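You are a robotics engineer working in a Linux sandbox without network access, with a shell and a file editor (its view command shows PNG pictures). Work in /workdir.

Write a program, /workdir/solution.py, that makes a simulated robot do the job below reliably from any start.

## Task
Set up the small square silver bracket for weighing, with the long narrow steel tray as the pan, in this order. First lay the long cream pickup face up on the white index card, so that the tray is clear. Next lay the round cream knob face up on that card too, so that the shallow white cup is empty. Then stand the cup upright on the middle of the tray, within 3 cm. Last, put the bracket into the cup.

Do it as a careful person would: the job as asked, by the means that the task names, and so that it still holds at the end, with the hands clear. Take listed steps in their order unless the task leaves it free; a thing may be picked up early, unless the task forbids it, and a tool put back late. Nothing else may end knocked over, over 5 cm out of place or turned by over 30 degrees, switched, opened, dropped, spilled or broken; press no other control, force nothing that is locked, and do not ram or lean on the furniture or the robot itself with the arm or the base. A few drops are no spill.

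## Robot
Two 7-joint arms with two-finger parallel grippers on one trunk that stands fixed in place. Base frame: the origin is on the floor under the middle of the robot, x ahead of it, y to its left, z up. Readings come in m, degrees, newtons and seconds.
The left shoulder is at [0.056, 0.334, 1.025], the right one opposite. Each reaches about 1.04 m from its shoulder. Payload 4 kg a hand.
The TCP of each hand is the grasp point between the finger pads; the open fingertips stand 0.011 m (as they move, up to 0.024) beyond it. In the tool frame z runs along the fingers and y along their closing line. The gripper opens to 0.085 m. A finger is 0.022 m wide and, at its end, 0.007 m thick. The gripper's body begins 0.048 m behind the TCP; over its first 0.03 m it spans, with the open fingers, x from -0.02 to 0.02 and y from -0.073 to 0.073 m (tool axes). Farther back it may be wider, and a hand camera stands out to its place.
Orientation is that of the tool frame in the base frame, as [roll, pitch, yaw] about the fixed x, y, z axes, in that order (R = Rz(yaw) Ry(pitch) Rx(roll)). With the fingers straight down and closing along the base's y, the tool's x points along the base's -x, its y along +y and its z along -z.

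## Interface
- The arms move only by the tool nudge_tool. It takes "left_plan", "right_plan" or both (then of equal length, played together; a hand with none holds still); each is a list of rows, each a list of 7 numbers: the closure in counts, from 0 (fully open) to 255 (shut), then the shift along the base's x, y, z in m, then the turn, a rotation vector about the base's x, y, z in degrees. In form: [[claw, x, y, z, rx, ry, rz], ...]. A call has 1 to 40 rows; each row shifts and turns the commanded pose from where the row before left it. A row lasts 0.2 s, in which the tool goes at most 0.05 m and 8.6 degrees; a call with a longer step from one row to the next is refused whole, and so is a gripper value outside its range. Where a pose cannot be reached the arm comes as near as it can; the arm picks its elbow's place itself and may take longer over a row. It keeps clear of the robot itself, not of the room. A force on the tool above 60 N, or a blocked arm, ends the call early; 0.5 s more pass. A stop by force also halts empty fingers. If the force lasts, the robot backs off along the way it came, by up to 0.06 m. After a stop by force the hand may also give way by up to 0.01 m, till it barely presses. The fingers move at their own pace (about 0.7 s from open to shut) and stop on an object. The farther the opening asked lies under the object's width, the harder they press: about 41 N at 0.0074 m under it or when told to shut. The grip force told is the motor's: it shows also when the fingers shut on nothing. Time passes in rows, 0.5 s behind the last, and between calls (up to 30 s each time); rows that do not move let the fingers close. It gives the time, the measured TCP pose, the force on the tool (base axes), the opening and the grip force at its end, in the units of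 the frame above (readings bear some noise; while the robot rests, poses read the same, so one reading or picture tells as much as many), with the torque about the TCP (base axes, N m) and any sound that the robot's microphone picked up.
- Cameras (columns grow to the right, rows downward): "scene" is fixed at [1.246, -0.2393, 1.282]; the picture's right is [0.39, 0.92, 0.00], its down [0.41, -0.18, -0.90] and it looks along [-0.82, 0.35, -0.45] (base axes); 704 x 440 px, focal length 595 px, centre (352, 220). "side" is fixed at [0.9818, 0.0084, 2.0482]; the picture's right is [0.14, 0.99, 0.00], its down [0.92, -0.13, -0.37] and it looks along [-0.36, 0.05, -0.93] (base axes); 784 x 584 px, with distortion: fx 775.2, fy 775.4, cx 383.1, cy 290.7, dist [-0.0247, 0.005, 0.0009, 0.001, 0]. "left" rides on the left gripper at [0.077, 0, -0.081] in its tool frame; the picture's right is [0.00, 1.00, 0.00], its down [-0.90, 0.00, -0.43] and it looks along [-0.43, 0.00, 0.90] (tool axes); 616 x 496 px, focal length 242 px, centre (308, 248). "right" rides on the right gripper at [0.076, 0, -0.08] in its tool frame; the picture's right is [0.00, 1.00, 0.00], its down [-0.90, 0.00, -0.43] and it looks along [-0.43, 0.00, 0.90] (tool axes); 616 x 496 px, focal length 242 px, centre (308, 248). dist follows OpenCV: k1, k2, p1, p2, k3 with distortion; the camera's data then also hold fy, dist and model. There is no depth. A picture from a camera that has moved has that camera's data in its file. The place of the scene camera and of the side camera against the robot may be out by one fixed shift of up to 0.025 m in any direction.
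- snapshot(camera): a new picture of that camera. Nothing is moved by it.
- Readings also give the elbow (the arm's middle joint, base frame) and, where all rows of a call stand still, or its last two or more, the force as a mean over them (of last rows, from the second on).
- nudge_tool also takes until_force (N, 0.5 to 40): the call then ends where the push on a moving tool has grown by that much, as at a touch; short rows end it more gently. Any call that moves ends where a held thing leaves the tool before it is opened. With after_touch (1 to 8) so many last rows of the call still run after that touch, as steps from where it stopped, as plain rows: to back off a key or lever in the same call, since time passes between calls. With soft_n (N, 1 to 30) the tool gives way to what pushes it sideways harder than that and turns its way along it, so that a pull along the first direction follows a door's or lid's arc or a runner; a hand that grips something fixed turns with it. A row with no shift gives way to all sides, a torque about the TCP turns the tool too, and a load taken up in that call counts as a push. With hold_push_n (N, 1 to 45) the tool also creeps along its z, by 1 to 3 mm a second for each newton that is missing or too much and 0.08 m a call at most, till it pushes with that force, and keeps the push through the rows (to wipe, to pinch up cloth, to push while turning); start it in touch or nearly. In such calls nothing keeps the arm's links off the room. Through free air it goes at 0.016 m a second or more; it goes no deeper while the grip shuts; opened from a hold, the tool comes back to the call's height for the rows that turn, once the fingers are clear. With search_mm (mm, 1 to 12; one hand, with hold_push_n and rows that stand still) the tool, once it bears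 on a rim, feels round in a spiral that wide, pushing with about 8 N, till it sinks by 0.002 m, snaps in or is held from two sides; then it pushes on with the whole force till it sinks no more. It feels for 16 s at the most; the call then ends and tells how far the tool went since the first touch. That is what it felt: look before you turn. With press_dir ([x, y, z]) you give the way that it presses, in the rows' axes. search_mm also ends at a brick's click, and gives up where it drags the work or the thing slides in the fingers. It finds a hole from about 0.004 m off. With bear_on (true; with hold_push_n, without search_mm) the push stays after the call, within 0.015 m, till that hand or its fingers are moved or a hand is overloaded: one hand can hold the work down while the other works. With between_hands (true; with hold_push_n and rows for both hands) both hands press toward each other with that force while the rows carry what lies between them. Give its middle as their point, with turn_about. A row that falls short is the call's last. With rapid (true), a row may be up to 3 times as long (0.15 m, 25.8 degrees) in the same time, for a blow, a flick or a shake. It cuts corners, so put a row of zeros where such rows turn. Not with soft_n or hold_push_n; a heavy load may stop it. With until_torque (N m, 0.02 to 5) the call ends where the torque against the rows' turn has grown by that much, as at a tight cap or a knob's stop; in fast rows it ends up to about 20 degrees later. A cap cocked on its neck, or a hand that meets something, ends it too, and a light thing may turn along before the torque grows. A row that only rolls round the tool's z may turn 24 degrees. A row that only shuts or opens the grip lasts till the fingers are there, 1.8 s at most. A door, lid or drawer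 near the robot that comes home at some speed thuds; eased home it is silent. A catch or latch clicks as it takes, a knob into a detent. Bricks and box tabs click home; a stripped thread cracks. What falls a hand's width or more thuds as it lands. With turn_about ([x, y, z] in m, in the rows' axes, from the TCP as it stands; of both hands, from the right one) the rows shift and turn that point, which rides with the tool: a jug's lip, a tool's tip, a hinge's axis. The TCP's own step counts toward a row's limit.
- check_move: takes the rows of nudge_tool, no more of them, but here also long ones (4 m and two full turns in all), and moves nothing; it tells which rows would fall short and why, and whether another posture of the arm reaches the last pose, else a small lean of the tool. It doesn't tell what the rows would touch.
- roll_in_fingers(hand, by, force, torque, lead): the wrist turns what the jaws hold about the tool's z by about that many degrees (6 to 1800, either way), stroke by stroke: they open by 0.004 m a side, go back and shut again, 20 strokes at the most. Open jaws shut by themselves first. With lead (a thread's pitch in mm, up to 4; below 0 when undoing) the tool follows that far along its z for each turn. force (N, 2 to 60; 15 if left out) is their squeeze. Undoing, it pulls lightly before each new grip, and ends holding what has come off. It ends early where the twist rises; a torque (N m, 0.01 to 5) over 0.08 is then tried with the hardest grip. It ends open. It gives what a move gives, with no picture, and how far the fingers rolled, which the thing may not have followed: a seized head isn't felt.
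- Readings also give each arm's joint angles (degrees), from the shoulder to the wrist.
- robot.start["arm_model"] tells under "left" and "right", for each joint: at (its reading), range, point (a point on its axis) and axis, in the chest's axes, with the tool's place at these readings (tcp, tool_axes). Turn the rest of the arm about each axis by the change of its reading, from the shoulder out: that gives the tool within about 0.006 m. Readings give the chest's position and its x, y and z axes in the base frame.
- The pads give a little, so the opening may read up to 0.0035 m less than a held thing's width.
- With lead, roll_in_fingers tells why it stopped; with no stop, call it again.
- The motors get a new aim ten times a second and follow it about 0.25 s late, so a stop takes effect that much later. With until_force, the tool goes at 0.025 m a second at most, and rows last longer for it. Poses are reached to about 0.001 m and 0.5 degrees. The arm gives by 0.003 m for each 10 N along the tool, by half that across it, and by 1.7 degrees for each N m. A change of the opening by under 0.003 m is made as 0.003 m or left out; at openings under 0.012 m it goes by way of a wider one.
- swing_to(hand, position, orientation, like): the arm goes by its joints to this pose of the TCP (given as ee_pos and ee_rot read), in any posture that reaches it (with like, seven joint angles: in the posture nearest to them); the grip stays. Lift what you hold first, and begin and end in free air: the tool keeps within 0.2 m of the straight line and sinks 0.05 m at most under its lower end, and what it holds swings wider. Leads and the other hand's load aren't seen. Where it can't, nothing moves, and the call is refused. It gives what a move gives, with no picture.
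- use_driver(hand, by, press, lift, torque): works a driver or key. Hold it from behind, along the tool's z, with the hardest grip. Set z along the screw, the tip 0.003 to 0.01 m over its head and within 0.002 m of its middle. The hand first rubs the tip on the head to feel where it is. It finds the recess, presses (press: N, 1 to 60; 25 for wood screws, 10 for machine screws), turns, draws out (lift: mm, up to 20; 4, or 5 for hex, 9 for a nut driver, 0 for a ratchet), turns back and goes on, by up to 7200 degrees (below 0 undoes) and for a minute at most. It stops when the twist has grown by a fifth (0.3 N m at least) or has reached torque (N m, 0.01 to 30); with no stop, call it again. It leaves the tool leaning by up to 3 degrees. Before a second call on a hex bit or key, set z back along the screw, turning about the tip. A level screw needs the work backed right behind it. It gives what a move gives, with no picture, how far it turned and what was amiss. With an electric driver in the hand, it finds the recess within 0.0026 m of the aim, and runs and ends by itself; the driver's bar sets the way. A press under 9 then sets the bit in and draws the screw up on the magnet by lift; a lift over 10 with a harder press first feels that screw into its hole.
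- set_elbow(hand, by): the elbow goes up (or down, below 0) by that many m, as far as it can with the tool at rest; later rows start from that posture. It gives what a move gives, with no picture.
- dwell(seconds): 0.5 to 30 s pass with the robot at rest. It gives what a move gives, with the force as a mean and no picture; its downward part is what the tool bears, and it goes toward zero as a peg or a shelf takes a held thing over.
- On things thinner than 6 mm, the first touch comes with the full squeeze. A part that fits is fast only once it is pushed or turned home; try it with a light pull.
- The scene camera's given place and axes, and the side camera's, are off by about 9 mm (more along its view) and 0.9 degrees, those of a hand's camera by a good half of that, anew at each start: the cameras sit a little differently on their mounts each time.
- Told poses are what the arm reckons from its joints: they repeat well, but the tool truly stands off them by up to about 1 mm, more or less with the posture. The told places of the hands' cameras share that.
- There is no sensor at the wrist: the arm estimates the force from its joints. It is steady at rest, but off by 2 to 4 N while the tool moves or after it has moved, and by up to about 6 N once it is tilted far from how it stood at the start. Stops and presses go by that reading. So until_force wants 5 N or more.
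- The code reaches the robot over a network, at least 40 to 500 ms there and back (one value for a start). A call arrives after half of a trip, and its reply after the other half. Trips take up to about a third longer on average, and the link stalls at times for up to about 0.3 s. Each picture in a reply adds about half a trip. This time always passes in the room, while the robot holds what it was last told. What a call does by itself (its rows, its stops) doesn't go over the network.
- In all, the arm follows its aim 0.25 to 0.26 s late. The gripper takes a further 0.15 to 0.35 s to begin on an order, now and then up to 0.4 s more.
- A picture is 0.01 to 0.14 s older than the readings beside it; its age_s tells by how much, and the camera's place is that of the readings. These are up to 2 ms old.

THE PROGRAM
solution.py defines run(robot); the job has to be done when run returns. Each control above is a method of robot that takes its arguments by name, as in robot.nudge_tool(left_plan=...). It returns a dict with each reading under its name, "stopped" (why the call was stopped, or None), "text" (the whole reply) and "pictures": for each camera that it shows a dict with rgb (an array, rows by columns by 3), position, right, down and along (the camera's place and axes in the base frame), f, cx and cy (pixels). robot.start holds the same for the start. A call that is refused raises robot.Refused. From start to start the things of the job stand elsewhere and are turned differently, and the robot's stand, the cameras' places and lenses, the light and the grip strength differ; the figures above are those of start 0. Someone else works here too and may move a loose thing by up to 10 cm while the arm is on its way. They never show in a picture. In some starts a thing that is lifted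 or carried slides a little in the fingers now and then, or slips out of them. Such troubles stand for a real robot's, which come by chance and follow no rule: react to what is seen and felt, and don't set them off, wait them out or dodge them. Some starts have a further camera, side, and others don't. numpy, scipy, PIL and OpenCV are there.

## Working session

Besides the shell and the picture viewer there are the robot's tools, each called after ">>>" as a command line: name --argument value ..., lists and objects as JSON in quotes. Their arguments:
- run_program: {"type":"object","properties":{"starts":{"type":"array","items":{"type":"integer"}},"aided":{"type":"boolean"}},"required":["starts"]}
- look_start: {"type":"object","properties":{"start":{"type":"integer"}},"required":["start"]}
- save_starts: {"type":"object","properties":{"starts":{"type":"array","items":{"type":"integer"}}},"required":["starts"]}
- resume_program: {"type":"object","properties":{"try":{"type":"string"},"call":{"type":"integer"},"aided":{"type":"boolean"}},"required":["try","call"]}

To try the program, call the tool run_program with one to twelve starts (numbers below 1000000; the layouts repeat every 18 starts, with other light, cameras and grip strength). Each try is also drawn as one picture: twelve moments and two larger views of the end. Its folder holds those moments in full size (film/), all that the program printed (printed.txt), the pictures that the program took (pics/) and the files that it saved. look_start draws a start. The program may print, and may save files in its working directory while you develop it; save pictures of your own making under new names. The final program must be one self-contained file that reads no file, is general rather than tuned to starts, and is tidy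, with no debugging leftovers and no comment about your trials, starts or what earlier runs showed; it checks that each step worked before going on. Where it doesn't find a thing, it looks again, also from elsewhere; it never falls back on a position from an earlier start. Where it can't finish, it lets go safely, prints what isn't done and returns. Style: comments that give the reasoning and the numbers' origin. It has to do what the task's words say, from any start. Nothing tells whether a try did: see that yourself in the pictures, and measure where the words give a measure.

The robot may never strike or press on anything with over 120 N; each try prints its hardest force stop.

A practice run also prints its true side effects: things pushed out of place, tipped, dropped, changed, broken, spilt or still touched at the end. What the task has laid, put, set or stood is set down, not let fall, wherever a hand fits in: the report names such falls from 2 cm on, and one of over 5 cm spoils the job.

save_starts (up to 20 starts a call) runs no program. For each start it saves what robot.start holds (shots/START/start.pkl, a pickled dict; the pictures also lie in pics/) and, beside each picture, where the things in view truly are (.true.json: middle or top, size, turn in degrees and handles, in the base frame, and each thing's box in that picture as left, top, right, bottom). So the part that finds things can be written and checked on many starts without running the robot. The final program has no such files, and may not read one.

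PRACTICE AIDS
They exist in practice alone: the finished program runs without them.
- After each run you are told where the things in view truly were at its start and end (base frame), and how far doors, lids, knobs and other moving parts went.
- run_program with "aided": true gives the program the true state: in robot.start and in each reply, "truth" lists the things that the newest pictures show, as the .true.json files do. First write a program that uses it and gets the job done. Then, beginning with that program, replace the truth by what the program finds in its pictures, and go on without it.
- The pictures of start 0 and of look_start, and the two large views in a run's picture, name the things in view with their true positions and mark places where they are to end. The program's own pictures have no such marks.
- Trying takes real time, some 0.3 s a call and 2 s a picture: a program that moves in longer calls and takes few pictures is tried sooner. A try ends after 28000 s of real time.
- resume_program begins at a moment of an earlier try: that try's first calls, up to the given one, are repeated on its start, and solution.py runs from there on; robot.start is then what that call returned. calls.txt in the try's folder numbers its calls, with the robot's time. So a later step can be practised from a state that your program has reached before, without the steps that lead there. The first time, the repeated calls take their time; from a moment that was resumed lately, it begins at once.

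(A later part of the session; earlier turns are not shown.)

View /workdir/pics/show.png

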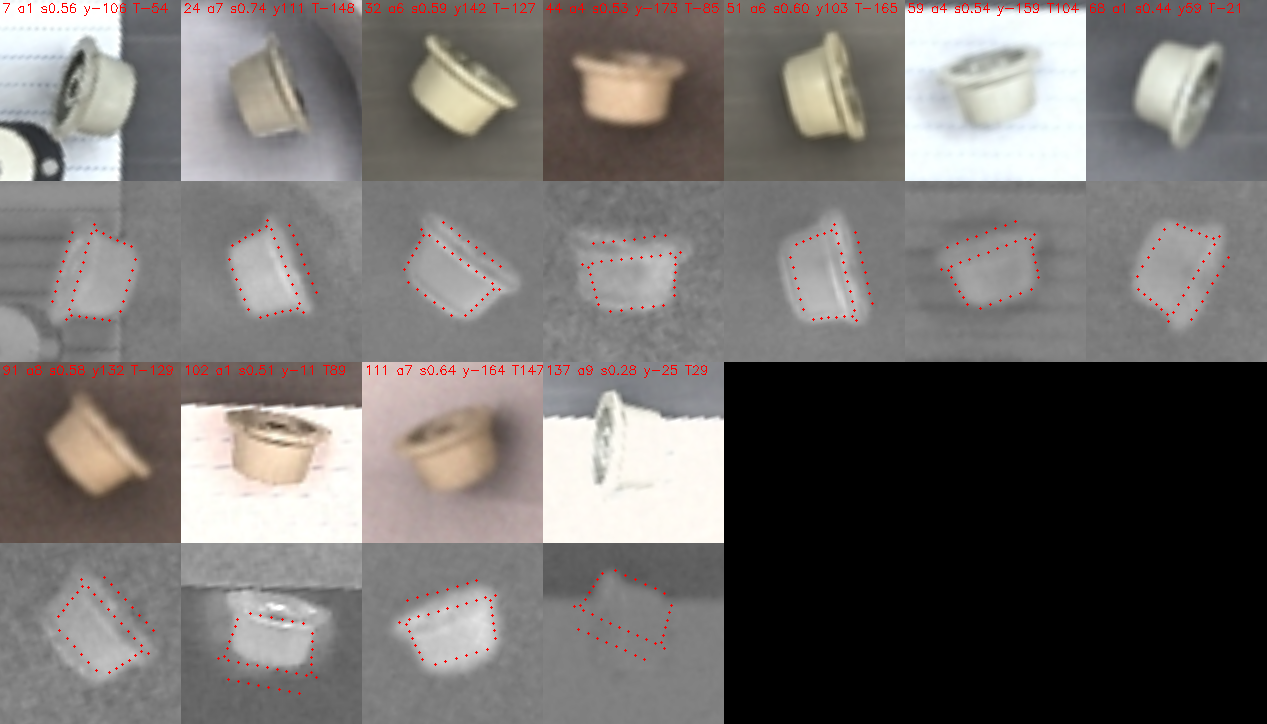

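```bash
cd /workdir && wc -l src/*.py && cat src/a_head.py src/b_view.py
```

```text
   71 src/a_head.py
  197 src/b_view.py
  255 src/c_find.py
  163 src/d_scene.py
  296 src/e_plan.py
   89 src/f_arms.py
  453 src/g_job.py
 1524 total
"""Set up the bracket for weighing.

The pickup and then the knob go onto the index card, the emptied cup onto the
middle of the tray, and the bracket into the cup.

Everything is found with the two hand cameras, which are first calibrated
against the bench. Each thing is looked at again right before it is gripped,
and each step is checked in a picture; a step that does not hold is redone.

Lengths are in m and angles in degrees, in the robot's base frame.
"""
import contextlib
import copy
import itertools
import math
from dataclasses import dataclass, replace

import cv2
import numpy as np
from scipy.optimize import least_squares, minimize
from scipy.spatial.transform import Rotation

HANDS = ("left", "right")
SIDE = {"left": 1, "right": -1}         # sign of y on each hand's side
UP = np.array([0.0, 0.0, 1.0])


class Trouble(Exception):
    """An attempt went wrong; the job goes on from a fresh look."""


def turn2(angle):
    c, s = math.cos(math.radians(angle)), math.sin(math.radians(angle))
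    return np.array([[c, -s], [s, c]])


def wrap(angle, period=360.0):
    return (angle + period / 2) % period - period / 2


def at_height(xy, z):
    xy = np.asarray(xy, float)
    return np.concatenate([xy, np.broadcast_to(np.asarray(z, float)[..., None],
                                               xy.shape[:-1] + (1,))], axis=-1)


# ------------------------------------------------------------------ the gripper

FINGER_HALF_WIDTH = 0.011
WIDEST = 0.0852


def tip_reach(opening):
    """How far the fingertips stand beyond the TCP: 11 mm when open and 24 mm at
    the most. They swing on an arc of 57 mm, measured by touching a bench."""
    return math.sqrt(0.057 ** 2 - (opening / 2 - 0.006) ** 2) - 0.0331


def claw_counts(opening):
    """The closure for an opening; each count takes 0.337 mm off it."""
    return int(np.clip(round((WIDEST - opening) / 0.000337), 0, 255))


def tool_axes(heading, lean):
    """Tool axes (as columns) with a level closing line. The camera's side of
    the hand faces `heading`, and the fingers lean that way from straight down,
    which raises the camera and brings the wrist back toward the shoulder."""
    turn = Rotation.from_euler("yz", [-lean, heading], degrees=True)
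    return turn.as_matrix() * [1.0, -1.0, -1.0]


# ------------------------------------------------------------------ pictures

class View:
    """A hand camera's picture, with the place that it was taken from."""

    def __init__(self, hand, picture, tcp, axes, opening):
        self.hand, self.tcp, self.axes, self.opening = hand, tcp, axes, opening
        self.rgb = np.ascontiguousarray(picture["rgb"])
        # Brightness, cream tint, and where the picture is burnt out all around. On
        # a log scale, so that an edge is as strong in shade as in light.
        logs = np.log(self.rgb.astype(np.float32) + 20)
        light = logs @ np.float32([0.3, 0.59, 0.11])
        burnt = shrink(blur(light, 0.7) > np.percentile(light, 99.5) - 0.05, 1)
        self.tones = np.dstack([light, logs[..., 0] - logs[..., 2], burnt]).astype(np.float32)
        self.f = picture["f"]
        # OpenCV counts from the first pixel's middle, the camera from its corner.
        self.centre = np.array([picture["cx"], picture["cy"]]) - 0.5
        self.told_eye = np.array(picture["position"], float)
        self.told_frame = np.array([picture[k] for k in ("right", "down", "along")], float).T
        self.correct(np.zeros(6))

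    def placed(self, mount):
        """The camera's place and axes, given its mount's error: a shift and a
        turn (radians), both in the camera's own axes."""
        return (self.told_eye + self.told_frame @ mount[:3],
                self.told_frame @ cv2.Rodrigues(np.array(mount[3:]))[0])

    def correct(self, mount):
        self.eye, self.frame = self.placed(mount)
        self.open_sight = np.ones(self.rgb.shape[:2], np.uint8)     # 0 where the sight is blocked
        self._hide_gripper()

    def pixels(self, points):
        local = (points - self.eye) @ self.frame
        return self.centre + self.f * local[..., :2] / np.maximum(local[..., 2:], 1e-3)

    def _hide(self, corners):
        outline = np.clip(self.pixels(corners), -5000, 5000).astype(np.int32)
        cv2.fillConvexPoly(self.open_sight, cv2.convexHull(outline), 0)

    def _hide_gripper(self):
        tip, gap = tip_reach(self.opening), self.opening / 2
        # Cross-sections (z, inner y, outer y, half width) from a fingertip back
        # to the gripper's body, 1 to 2 mm larger than the parts.
        cuts = [(tip + 0.002, gap - 0.001, gap + 0.010, 0.012),
                (tip - 0.018, gap - 0.001, gap + 0.016, 0.013),
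                (tip - 0.040, gap - 0.002, gap + 0.030, 0.018),
                (-0.050, 0.0, 0.075, 0.022), (-0.075, 0.0, 0.075, 0.040)]
        for sign, pair in itertools.product((1, -1), zip(cuts, cuts[1:])):
            corners = np.array([(x, sign * y, z) for z, inner, outer, half in pair
                                for y in (inner, outer) for x in (half, -half)])
            self._hide(self.tcp + corners @ self.axes.T)

    def behind(self, things):
        """A copy in which all that these things cover counts as out of sight."""
        view = copy.copy(self)
        view.open_sight = self.open_sight.copy()
        for thing in things:
            view._hide(thing.hull(0.003))
        return view

    def from_above(self, grid, z, image):
        """A layer of the picture redrawn on a level grid at height z, and where it is valid."""
        uv = self.pixels(at_height(grid.points, z)).astype(np.float32)
        return (cv2.remap(image, uv, None, cv2.INTER_LINEAR, borderMode=cv2.BORDER_REPLICATE),
                cv2.remap(self.open_sight, uv, None, cv2.INTER_NEAREST) > 0)


class Grid:
    """A level raster around a point; rows run along x and columns along y."""

    def __init__(self, middle, half_size, cell):
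        self.cell = cell
        half = np.ceil(np.broadcast_to(half_size, 2) / cell).astype(int)
        self.origin = np.asarray(middle, float) - half * cell
        self.shape = tuple(2 * half + 1)
        self.points = self.place(np.moveaxis(np.indices(self.shape), 0, -1))

    def place(self, index):
        return self.origin + np.asarray(index) * self.cell


def blur(image, sigma):
    return cv2.GaussianBlur(image, (0, 0), sigma)


def shrink(mask, cells):
    return cv2.erode(mask.astype(np.uint8), np.ones((2 * cells + 1,) * 2, np.uint8),
                     borderValue=0) > 0


# ------------------------------------------------------------------ calibration

# The stretch in front of the robot that the hands can see and, in part, reach.
BENCH_MIDDLE, BENCH_HALF_SIZE = (0.72, 0.0), (0.32, 0.62)


def texture(view, grid, z):
    """Fine detail of the plane at height z, whatever the exposure."""
    image, valid = view.from_above(grid, z, view.tones[..., 0])
    return blur(image, 1.0) - blur(image, 4.0), valid


def rough_bench_height(views):
    """The height at which the redrawn pictures agree best. The cells are as
    coarse as the cameras' errors, so that those do not matter yet."""
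    grid = Grid(BENCH_MIDDLE, BENCH_HALF_SIZE, 0.006)

    def agreement(z):
        layers = np.array([np.clip(detail, -0.1, 0.1) * shrink(valid, 3)
                           for detail, valid in (texture(v, grid, z) for v in views)])
        return (layers.sum(0) ** 2).sum() / (layers ** 2).sum()

    # The bench lies somewhere under the fingertips of the lowest view.
    lowest = min(v.tcp[2] for v in views)
    return max(np.arange(lowest - 0.45, lowest - 0.04, 0.008), key=agreement)


def matched_spots(views, z, cell, search):
    """Spots of the bench seen in two views: (first, second, ray, ray) for each
    pair of views, with the rays in the cameras' axes."""
    grid, patch = Grid(BENCH_MIDDLE, BENCH_HALF_SIZE, cell), 8
    layers = [texture(v, grid, z) for v in views]
    usable = [shrink(valid, patch + search) for _, valid in layers]
    pairs = []
    for i, first in enumerate(views):
        corners = cv2.goodFeaturesToTrack(layers[i][0], 150, 1e-4, 12, blockSize=7,
                                          mask=usable[i].astype(np.uint8))
        corners = [] if corners is None else corners[:, 0, ::-1].astype(int)
        for j in range(i + 1, len(views)):
            found = []
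            for r, c in corners:
                if not usable[j][r, c]:
                    continue
                wide = patch + search
                fit = cv2.matchTemplate(
                    layers[j][0][r - wide:r + wide + 1, c - wide:c + wide + 1],
                    layers[i][0][r - patch:r + patch + 1, c - patch:c + patch + 1],
                    cv2.TM_CCOEFF_NORMED)
                a, b = np.unravel_index(fit.argmax(), fit.shape)
                if fit[a, b] > 0.6 and 0 < a < 2 * search and 0 < b < 2 * search:
                    found.append([(r, c), (r - search + a + summit(fit[a - 1:a + 2, b]),
                                           c - search + b + summit(fit[a, b - 1:b + 2]))])
            if found:
                spots = at_height(grid.place(found), z)
                pairs.append((first, views[j], (spots[:, 0] - first.eye) @ first.frame,
                              (spots[:, 1] - views[j].eye) @ views[j].frame))
    return pairs


def summit(three):
    """Offset of the top of the parabola through three samples."""
    return 0.5 * (three[2] - three[0]) / max(2 * three[1] - three[0] - three[2], 1e-9)


def calibrate(views, bench=None):
    """Each hand camera's mount error and, unless it is given, the bench's height:
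    the values with which rays to one spot from different poses meet on one level
    plane. Returns them with the number of spots that agree to 1 mm."""
    for view in views:
        view.correct(np.zeros(6))
    guess = np.zeros(12) if bench else np.append(np.zeros(12), rough_bench_height(views))
    # The mounts are known to about 5 mm and 0.5 degrees.
    spread = np.tile([0.005] * 3 + [math.radians(0.5)] * 3, 2)

    def mounts(values):
        return dict(zip(HANDS, values[:12].reshape(2, 6)))

    def height(values):
        return bench or values[12]

    def gaps(values, pairs):
        placed = {view: view.placed(mounts(values)[view.hand]) for view in views}

        def landing(view, rays):
            eye, frame = placed[view]
            rays = rays @ frame.T
            return eye[:2] + rays[:, :2] * (height(values) - eye[2]) / rays[:, 2:]

        return np.concatenate([landing(a, ray_a) - landing(b, ray_b)
                               for a, b, ray_a, ray_b in pairs])

    # Coarse to fine. The Cauchy loss sheds spots that lie above the bench or
    # have been moved between two pictures.
    for cell, search, scatter in ((0.003, 10, 0.003), (0.0015, 4, 0.001), (0.0012, 3, 0.0004)):
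        pairs = matched_spots(views, height(guess), cell, search)
        if not pairs:
            return mounts(guess), height(guess), 0
        guess = least_squares(
            lambda values: np.append(gaps(values, pairs) / scatter, 0.5 * values[:12] / spread),
            guess, loss="cauchy", x_scale=0.005, max_nfev=40).x
        for view in views:
            view.correct(mounts(guess)[view.hand])
    agreeing = int((np.linalg.norm(gaps(guess, pairs), axis=1) < 0.001).sum())
    return mounts(guess), height(guess), agreeing
```

```bash
cd /workdir && cat src/c_find.py
```

```text
# ------------------------------------------------------------------ the things

# Measured sizes. Each thing's own x runs along its longer side.
CARD_HALF = np.array([0.0635, 0.038])
TRAY_HALF, TRAY_HEIGHT, TRAY_FLOOR, TRAY_WALL = np.array([0.165, 0.035]), 0.012, 0.004, 0.006
CUP_RADIUS, CUP_HEIGHT, CUP_FLOOR, CUP_WALL = 0.0455, 0.030, 0.004, 0.003
PICKUP_HALF, COVER_HALF, PICKUP_HEIGHT = np.array([0.042, 0.0105]), np.array([0.035, 0.009]), 0.015
KNOB_RADIUS, KNOB_HEIGHT = 0.012, 0.012
BRACKET_HALF, BRACKET_HEIGHT = np.array([0.012, 0.0107]), 0.0035

KINDS = ("card", "tray", "cup", "pickup", "knob", "bracket")    # vessels before their contents
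# A thing's form is its kind, but for a knob that has fallen on its side or on its skirt.
FALLEN = ("tipped knob", "upturned knob")
ROUND = ("cup", "knob", "upturned knob")

# Half size and corner radius of each form's footprint, and its height.
SHAPES = {"card": (CARD_HALF, 0.0, 0.0), "tray": (TRAY_HALF, 0.005, TRAY_HEIGHT),
          "cup": (CUP_RADIUS, CUP_RADIUS, CUP_HEIGHT),
          "pickup": (PICKUP_HALF, PICKUP_HALF[1], PICKUP_HEIGHT),
          "knob": (KNOB_RADIUS, KNOB_RADIUS, KNOB_HEIGHT),
          "upturned knob": (KNOB_RADIUS, KNOB_RADIUS, KNOB_HEIGHT),
          "tipped knob": (KNOB_RADIUS, KNOB_RADIUS, 2 * KNOB_RADIUS),
          "bracket": (BRACKET_HALF, 0.0, BRACKET_HEIGHT)}


def kind_of(form):
    return form.split()[-1]


def period(form):
    """The turn after which a form that is not round looks the same again."""
    return 360 if form == "tipped knob" else 180


@dataclass(frozen=True, eq=False)
class Thing:
    form: str
    xy: np.ndarray
    yaw: float
    base: float             # height of its underside
    score: float = 0.0      # the share of its outline that the pictures bear out
    seen: float = 0.0       # and the share that was in sight

    @property
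    def kind(self):
        return kind_of(self.form)

    @property
    def top(self):
        return self.base + SHAPES[self.form][2]

    def local(self, xy):
        return (np.asarray(xy) - self.xy) @ turn2(self.yaw)

    def world(self, xy):
        return self.xy + np.asarray(xy) @ turn2(self.yaw).T

    def outside(self, xy):
        """How far points lie outside its footprint; below 0 within it."""
        half, corner, _ = SHAPES[self.form]
        over = np.abs(self.local(xy)) - half + corner
        return np.linalg.norm(np.maximum(over, 0), axis=-1) + np.minimum(over.max(-1), 0) - corner

    def off_solid(self, xy):
        """Like outside(), but of a vessel only the wall is in the way."""
        distance = self.outside(xy)
        wall = {"tray": TRAY_WALL, "cup": CUP_WALL}.get(self.kind)
        return distance if wall is None else np.maximum(distance, -distance - wall)

    def rim(self, margin=0.0):
        """Points around its footprint's corners."""
        half, corner, _ = SHAPES[self.form]
        angles = np.radians(np.arange(7.5, 360, 15))
        ways = np.column_stack([np.cos(angles), np.sin(angles)])
        return self.world(np.sign(ways) * (half - corner) + ways * (corner + margin))

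    def hull(self, margin=0.0):
        return np.vstack([at_height(self.rim(margin), z) for z in (self.base, self.top)])


def edge(points, normals, z, weight, sure):
    """Part of an outline, as rows of four complex numbers: the point (x + iy),
    its height, and what it asks of the two layers of edge_field(). The weight is
    above 0 where the inside is the brighter side, and `sure` tells how far that
    can be relied on; for the rest, any edge that runs the right way will do."""
    return np.column_stack([points, np.full(len(points), z),
                            normals * weight * sure / len(points),
                            normals ** 2 * abs(weight) * (1 - sure) / len(points)])


def spun(edges, yaw):
    return edges * np.exp(1j * math.radians(yaw) * np.array([1, 0, 1, 2]))


def flat(values):
    """Complex numbers as pairs of reals along the last axis, for OpenCV."""
    return np.ascontiguousarray(values, np.complex64).view(np.float32)


def mirrored(edges):
    """Edges and their twins half a turn away, sharing their weight."""
    return np.vstack([edges, spun(edges, 180)]) * [1, 1, 0.5, 0.5]


def arc(radius, z, weight, sure=1.0, middle=0.0, span=360.0):
    count = max(8, int(radius * math.radians(span) / 0.002))
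    normals = np.exp(1j * np.radians(span * ((np.arange(count) + 0.5) / count - 0.5)))
    return edge(middle + radius * normals, normals, z, weight, sure)


def line(start, end, z, weight, sure=1.0):
    """A straight edge, with the inside on its left."""
    count = max(6, int(abs(end - start) / 0.002))
    normal = -1j * (end - start) / abs(end - start)
    return edge(np.linspace(start, end, count), np.full(count, normal), z, weight, sure)


def sides(half, z, weight, sure=1.0, corner=0.0, ends=False):
    """The two long sides of a rectangle, or its two ends, short of the corners."""
    (along, across), normal = (half[::-1], 1) if ends else (half, 1j)
    start, end = (normal * complex(across, sign * (along - corner)) for sign in (-1, 1))
    return mirrored(line(start, end, z, weight, sure))


def outline(*edges):
    edges = np.vstack(edges)
    edges[:, 2:] /= np.abs(edges[:, 2:]).sum()
    return edges


# The ends of long things weigh more than their length would give them, or any
# straight edge would pass for them. Bare metal is brighter or darker than what
# lies beside it, depending on what it mirrors.
OUTLINES = {
    "card": outline(sides(CARD_HALF, 0, 1), sides(CARD_HALF, 0, 1, ends=True)),
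    # The rolled rim shines as a line 3 mm wide, and the floor is lighter than the wall.
    "tray": outline(*[sides(TRAY_HALF - inset, z, weight * share, 1.0, 0.008, ends)
                      for inset, z, weight in ((0, TRAY_HEIGHT, 1), (0.003, TRAY_HEIGHT, -0.6),
                                               (TRAY_WALL, TRAY_FLOOR, 0.7))
                      for ends, share in ((False, 1), (True, 0.6))]),
    "cup": outline(arc(CUP_RADIUS + 0.0004, CUP_HEIGHT, 1, 0.5),
                   arc(CUP_RADIUS - CUP_WALL, CUP_HEIGHT, -0.7)),
    # A cream cover with six poles, 10.4 mm apart, on a black plate with two ears.
    "pickup": outline(
        sides(COVER_HALF, PICKUP_HEIGHT, 0.8, 0.3, corner=COVER_HALF[1]),
        mirrored(arc(0.0093, PICKUP_HEIGHT, 1, 0.3, 0.026, 180)),
        *[arc(0.0024, PICKUP_HEIGHT, -0.1, 0.3, 0.0104 * (k - 2.5)) for k in range(6)],
        mirrored(arc(0.0105, 0.001, -0.7, 1.0, 0.032, 160))),
    # The knob's face as it lies in the cup: skirt, dark hollow, socket and bore.
    "knob": outline(arc(KNOB_RADIUS, KNOB_HEIGHT, 0.5, 0.3), arc(0.0084, KNOB_HEIGHT, -1),
                    arc(0.0048, KNOB_HEIGHT, 0.5), arc(0.002, KNOB_HEIGHT, -0.3)),
    "upturned knob": outline(arc(KNOB_RADIUS, 0.001, 1, 0.0), arc(0.0083, KNOB_HEIGHT, 1, 0.7)),
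    # Its skirt is toward +x: the two flanks, the cap's top, and the skirt's top and foot.
    "tipped knob": outline(line(-0.0055 - 0.0085j, 0.003 - 0.0098j, 0.01, 1),
                           line(0.003 + 0.0098j, -0.0055 + 0.0085j, 0.01, 1),
                           line(-0.0073 + 0.006j, -0.0073 - 0.006j, 0.015, 1),
                           line(0.0038 - 0.011j, 0.0038 + 0.011j, 0.019, 1.3),
                           line(0.008 - 0.008j, 0.008 + 0.008j, 0.002, 0.7)),
    "bracket": outline(sides(BRACKET_HALF, BRACKET_HEIGHT, 1, 0.3, 0.002),
                       sides(BRACKET_HALF, BRACKET_HEIGHT, 1, 0.3, 0.002, ends=True),
                       arc(0.003, BRACKET_HEIGHT, -1.4)),
}


def edge_field(form, views, grid, z):
    """The edges on the plane at height z, in two complex layers of size up to 1:
    the way in which it gets darker, and the way across any edge of brightness or
    colour, its angle doubled so that both senses agree. Also how well each cell is
    seen. Near views count more in the mean, and burnt-out places hardly at all."""
    # A knob on its side shows no dark marks, so there the cream tint stands in for brightness.
    brightness = (0, 3) if form == "tipped knob" else (1, 0)
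    total, weights = np.zeros(grid.shape + (2,), np.complex64), np.zeros(grid.shape, np.float32)
    seen = np.zeros(grid.shape, np.float32)
    for view in views:
        tones, valid = view.from_above(grid, z, view.tones)
        if not valid.any():
            continue
        tones = blur(tones, max(0.5, 0.0005 / grid.cell))
        along_x, along_y = np.gradient(tones[..., :2], grid.cell, axis=(0, 1))
        slopes = along_x + 1j * along_y
        darker, across = -slopes @ np.float32(brightness), (slopes ** 2).sum(2)
        # An edge counts half at 4 % a millimetre, well over the bench's grain.
        darker /= np.abs(darker) + 40
        across /= np.abs(across) + 40 * np.sqrt(np.abs(across)) + 1e-6
        weight = valid * (1 - 0.9 * tones[..., 2]) / (
            ((grid.points - view.eye[:2]) ** 2).sum(2) + (view.eye[2] - z) ** 2)
        total += np.dstack([darker, across]) * weight[..., None]
        weights += weight
        seen = np.maximum(seen, valid * (1 - 0.5 * tones[..., 2]))
    return total / np.maximum(weights, 1e-6)[..., None], seen


def levels(form):
    """An outline's edges, height by height."""
    edges = OUTLINES[form]
    return {z: edges[edges[:, 1] == z] for z in np.unique(edges[:, 1].real)}


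def candidates(form, views, base, middle, half_size):
    """The three best (xy, yaw) of an outline, tried at every cell and turn."""
    radius = np.abs(OUTLINES[form][:, 0]).max()
    cell = 0.002 if radius > 0.05 else 0.0015
    pad = int(radius / cell) + 2
    grid = Grid(middle, np.add(half_size, pad * cell), cell)
    fields = [(edges, flat(edge_field(form, views, grid, base + z)[0]))
              for z, edges in levels(form).items()]
    # Between two turns that are tried, the outline's far end moves by two cells.
    yaws = [0.0] if form in ROUND else np.arange(0, period(form), math.degrees(2 * cell / radius))
    best, best_yaw = -1.0, 0.0
    for yaw in yaws:
        score = 0.0
        for edges, field in fields:
            edges = spun(edges, yaw)
            cells = np.rint(flat(edges[:, :1]) / cell).astype(int) + pad
            kernel = np.zeros((2 * pad + 1, 2 * pad + 1, 4), np.float32)
            np.add.at(kernel, tuple(cells.T), flat(edges[:, 2:]))
            score = score + cv2.matchTemplate(field, kernel, cv2.TM_CCORR)
        best_yaw, best = np.where(score > best, yaw, best_yaw), np.maximum(score, best)
    found = []
    for _ in range(3):
        r, c = np.unravel_index(best.argmax(), best.shape)
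        found.append((grid.place((r + pad, c + pad)), float(best_yaw[r, c])))
        best[max(r - 3, 0):r + 4, max(c - 3, 0):c + 4] = -1
    return found


def fitted(form, views, base, xy, yaw):
    """The outline settled onto the pictures' edges from a pose near the right one."""
    points = spun(OUTLINES[form], yaw)[:, :1]
    grid = Grid(xy, np.abs(flat(points)).max(0) + 0.012, 0.0005)
    fields = []
    for z, edges in levels(form).items():
        field, seen = edge_field(form, views, grid, base + z)
        fields.append((edges, flat(field), seen))

    def pose(step):     # each of the three steps moves the outline by about a millimetre
        turned = 0.0 if form in ROUND else math.degrees(0.001 * step[2] / np.abs(points).max())
        return xy + 0.001 * step[:2], yaw + turned

    def fit(step):
        (place, angle), score, share = pose(step), 0.0, 0.0
        for edges, field, seen in fields:
            edges = spun(edges, angle)
            cells = (place + flat(edges[:, :1]) - grid.origin) / grid.cell
            cells = cells[None, :, ::-1].astype(np.float32)
            score += (cv2.remap(field, cells, None, cv2.INTER_LINEAR)[0] * flat(edges[:, 2:])).sum()
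            share += cv2.remap(seen, cells, None, cv2.INTER_LINEAR)[0] @ np.abs(edges[:, 2:]).sum(1)
        return score, share

    step = minimize(lambda step: -fit(step)[0], np.zeros(3), method="Nelder-Mead",
                    options={"initial_simplex": np.vstack([np.zeros(3), np.eye(3)]),
                             "xatol": 0.05, "fatol": 1e-3}).x
    return Thing(form, *pose(step), base, *fit(step))
```

```bash
cd /workdir && cat src/d_scene.py
```

```text
# ------------------------------------------------------------------ the scene

# A fit counts from here on. The things themselves score 0.55 to 0.9 in clear
# views; each limit lies above what other edges on the bench give that outline.
ENOUGH = {"card": 0.62, "tray": 0.42, "cup": 0.4, "pickup": 0.42, "knob": 0.42, "bracket": 0.55,
          "upturned knob": 0.5, "tipped knob": 0.5}
CLUTTER_HEIGHT = 0.02       # allowed for small things that are not part of the job
MOVED = 0.11                # someone else may move a thing by up to 10 cm


class Scene:
    """Where the things were last seen, and where the bench is bare."""

    def __init__(self):
        self.bench = 0.0                # its height, once that has been measured
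        self.things = {}
        self.missing = set(KINDS)       # those that the last search did not find
        self.grid = Grid(BENCH_MIDDLE, BENCH_HALF_SIZE, 0.003)
        self.bare = self.off_clutter = np.zeros(self.grid.shape)

    def rests(self, kind):
        """What a thing may rest on other than the bench, uppermost first, each
        with the height of the thing's underside there."""
        # The cup is wider than the tray, so it stands on the tray's rim.
        floors = {"card": {}, "tray": {}, "cup": {"tray": TRAY_HEIGHT}}.get(
            kind, {"cup": CUP_FLOOR, "tray": TRAY_FLOOR})
        return [(self.things[name], self.things[name].base + floor)
                for name, floor in floors.items() if name in self.things]

    def base_at(self, kind, xy):
        return next((base for vessel, base in self.rests(kind) if vessel.outside(xy) < 0),
                    self.bench)

    def fits(self, form, views, middle, half_size):
        """The best few fits in an area, on the bench and in the vessels."""
        kind, areas = kind_of(form), [(self.bench, middle, half_size)]
        for vessel, base in self.rests(kind):
            low = np.maximum(vessel.rim().min(0), np.subtract(middle, half_size))
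            high = np.minimum(vessel.rim().max(0), np.add(middle, half_size))
            if np.all(low < high):
                areas.append((base, (low + high) / 2, (high - low) / 2))
        return [fitted(form, views, self.base_at(kind, xy), xy, yaw)
                for area in areas for xy, yaw in candidates(form, views, *area)]

    def uncovered(self, kind, views):
        """The views less what lies on a thing or beside it and might pass for a part of it."""
        covers = {"card": ("cup", "pickup"), "tray": ("cup", "pickup"), "knob": ("pickup",)}
        things = [self.things[name] for name in covers.get(kind, ()) if name in self.things]
        return [view.behind(things) for view in views]

    def find(self, kind, views, anywhere=False):
        """The thing as the views show it, right side up, or None. It is sought where
        it was last seen, then as far as it may have been moved, or else anywhere."""
        known, views, rated = self.things.get(kind), self.uncovered(kind, views), []
        if known and known.form == kind:
            near = self.fits(kind, views, known.xy, 0.006)
            near.append(fitted(kind, views, self.base_at(kind, known.xy), known.xy, known.yaw))
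            # With a long thing's ends out of sight, any place along its sides fits,
            # so each millimetre from the last place costs 0.01.
            stayed = max(near, key=lambda fit: fit.score
                         - 10 * np.linalg.norm(fit.xy - known.xy) * fit.seen)
            # Where a thing is expected, a third of its outline will do, and a
            # quarter of that may be washed out by glare.
            rating = stayed.score / max(stayed.seen, 0.35)
            if rating > ENOUGH[kind] + 0.15:
                return stayed
            rated.append((rating / 0.75, stayed))
        area = (BENCH_MIDDLE, BENCH_HALF_SIZE) if anywhere else (known.xy, MOVED)
        # Elsewhere, what is hidden counts half against a fit.
        rated += [(2 * fit.score / (1 + fit.seen), fit) for fit in self.fits(kind, views, *area)]
        rating, best = max(rated, key=lambda pair: pair[0])
        return best if rating >= ENOUGH[kind] else None

    def fallen_knobs(self, view, middle, half_size):
        """Fits of a knob that lies on its side or on its skirt, the best first."""
        views = self.uncovered("knob", [view])
        return sorted((fit for form in FALLEN for fit in self.fits(form, views, middle, half_size)),
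                      key=lambda fit: -fit.score)

    def search(self, kinds, views):
        """Find these things anew, vessels before what may lie in them."""
        for kind in [kind for kind in KINDS if kind in kinds]:
            thing = self.find(kind, views, anywhere=True)
            if thing:
                self.note(thing)
            else:
                self.missing.add(kind)

    def note(self, thing):
        self.things[thing.kind] = thing
        self.missing.discard(thing.kind)

    def survey(self, views):
        self.search(KINDS, views)
        self._map_clutter(views)

    def _map_clutter(self, views):
        """Bare bench is what has no strong edge and the bench's own colour."""
        plain, count = np.zeros(self.grid.shape), np.zeros(self.grid.shape)
        row = self.things["tray"].xy[0] if "tray" in self.things else BENCH_MIDDLE[0]
        for view in views:
            image, valid = view.from_above(self.grid, self.bench, blur(view.rgb, 1.0))
            image = np.log(image.astype(np.float32) + 20)
            light = image.mean(2)
            # Most of what is seen beyond the tray is bench, and none of it floor.
            sample = valid & (self.grid.points[..., 0] > row)
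            if not sample.any():
                continue
            tint = image - light[..., None]
            plain += (valid & (np.hypot(*np.gradient(light)) < 0.08)
                      & (np.abs(light - np.median(light[sample])) < 0.55)
                      & (np.linalg.norm(tint - np.median(tint[sample], 0), axis=2) < 0.09))
            count += valid
        plain = plain > count / 2

        def distance_within(mask):
            return cv2.distanceTransform(mask.astype(np.uint8), cv2.DIST_L2, 5) * self.grid.cell

        # Specks and stains are thinner than three cells.
        plain = cv2.morphologyEx(plain.astype(np.uint8), cv2.MORPH_CLOSE, np.ones((3, 3))) > 0
        self.bare = distance_within(np.pad(plain[1:-1, 1:-1], 1))
        for thing in self.things.values():
            # A thing is smeared over the plane by about its height.
            plain |= thing.outside(self.grid.points) < 0.008 + thing.top - self.bench
        self.off_clutter = distance_within(plain | (count == 0))

    def lookup(self, layer, xy):
        cells = np.rint((xy - self.grid.origin) / self.grid.cell).astype(int)
        cells = np.clip(cells, 0, np.array(self.grid.shape) - 1)
        return layer[cells[..., 0], cells[..., 1]]

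    def others(self, kind):
        """The job's things that may be in this one's way."""
        return [thing for thing in self.things.values() if thing.kind not in (kind, "card")]

    def clearance(self, points, kind):
        """The room that points have to the job's other things and to clutter. Heights
        are known three times as well as places, so room above counts threefold."""
        xy, z = points[..., :2], points[..., 2]
        room = np.full(z.shape, 0.05)
        for thing in self.others(kind):
            room = np.minimum(room, np.maximum(thing.off_solid(xy), 3 * (z - thing.top)))
        above = z - self.bench - CLUTTER_HEIGHT
        return room, np.maximum(self.lookup(self.off_clutter, xy), 3 * above)

    def ground(self, xy, kind, margin):
        """The height of whatever else lies within `margin` of each point."""
        top = self.bench + CLUTTER_HEIGHT * (self.lookup(self.off_clutter, xy) < margin)
        for thing in self.others(kind):
            top = np.maximum(top, np.where(thing.outside(xy) < margin, thing.top, self.bench))
        return top

    def bare_spots(self, kind):
        """Places 3 cm apart with bare bench around the thing, and room for the
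        fingers where they stand out beyond it."""
        points = self.grid.points[::10, ::10].reshape(-1, 2)
        room = np.min([self.lookup(self.bare, points)]
                      + [thing.outside(points) for thing in self.things.values()
                         if thing.kind != kind], axis=0)
        needed = np.max(SHAPES[kind][0]) + (0.013 if kind == "pickup" else 0.028)
        return [Spot(xy, self.bench) for xy in points[room > needed]]
```

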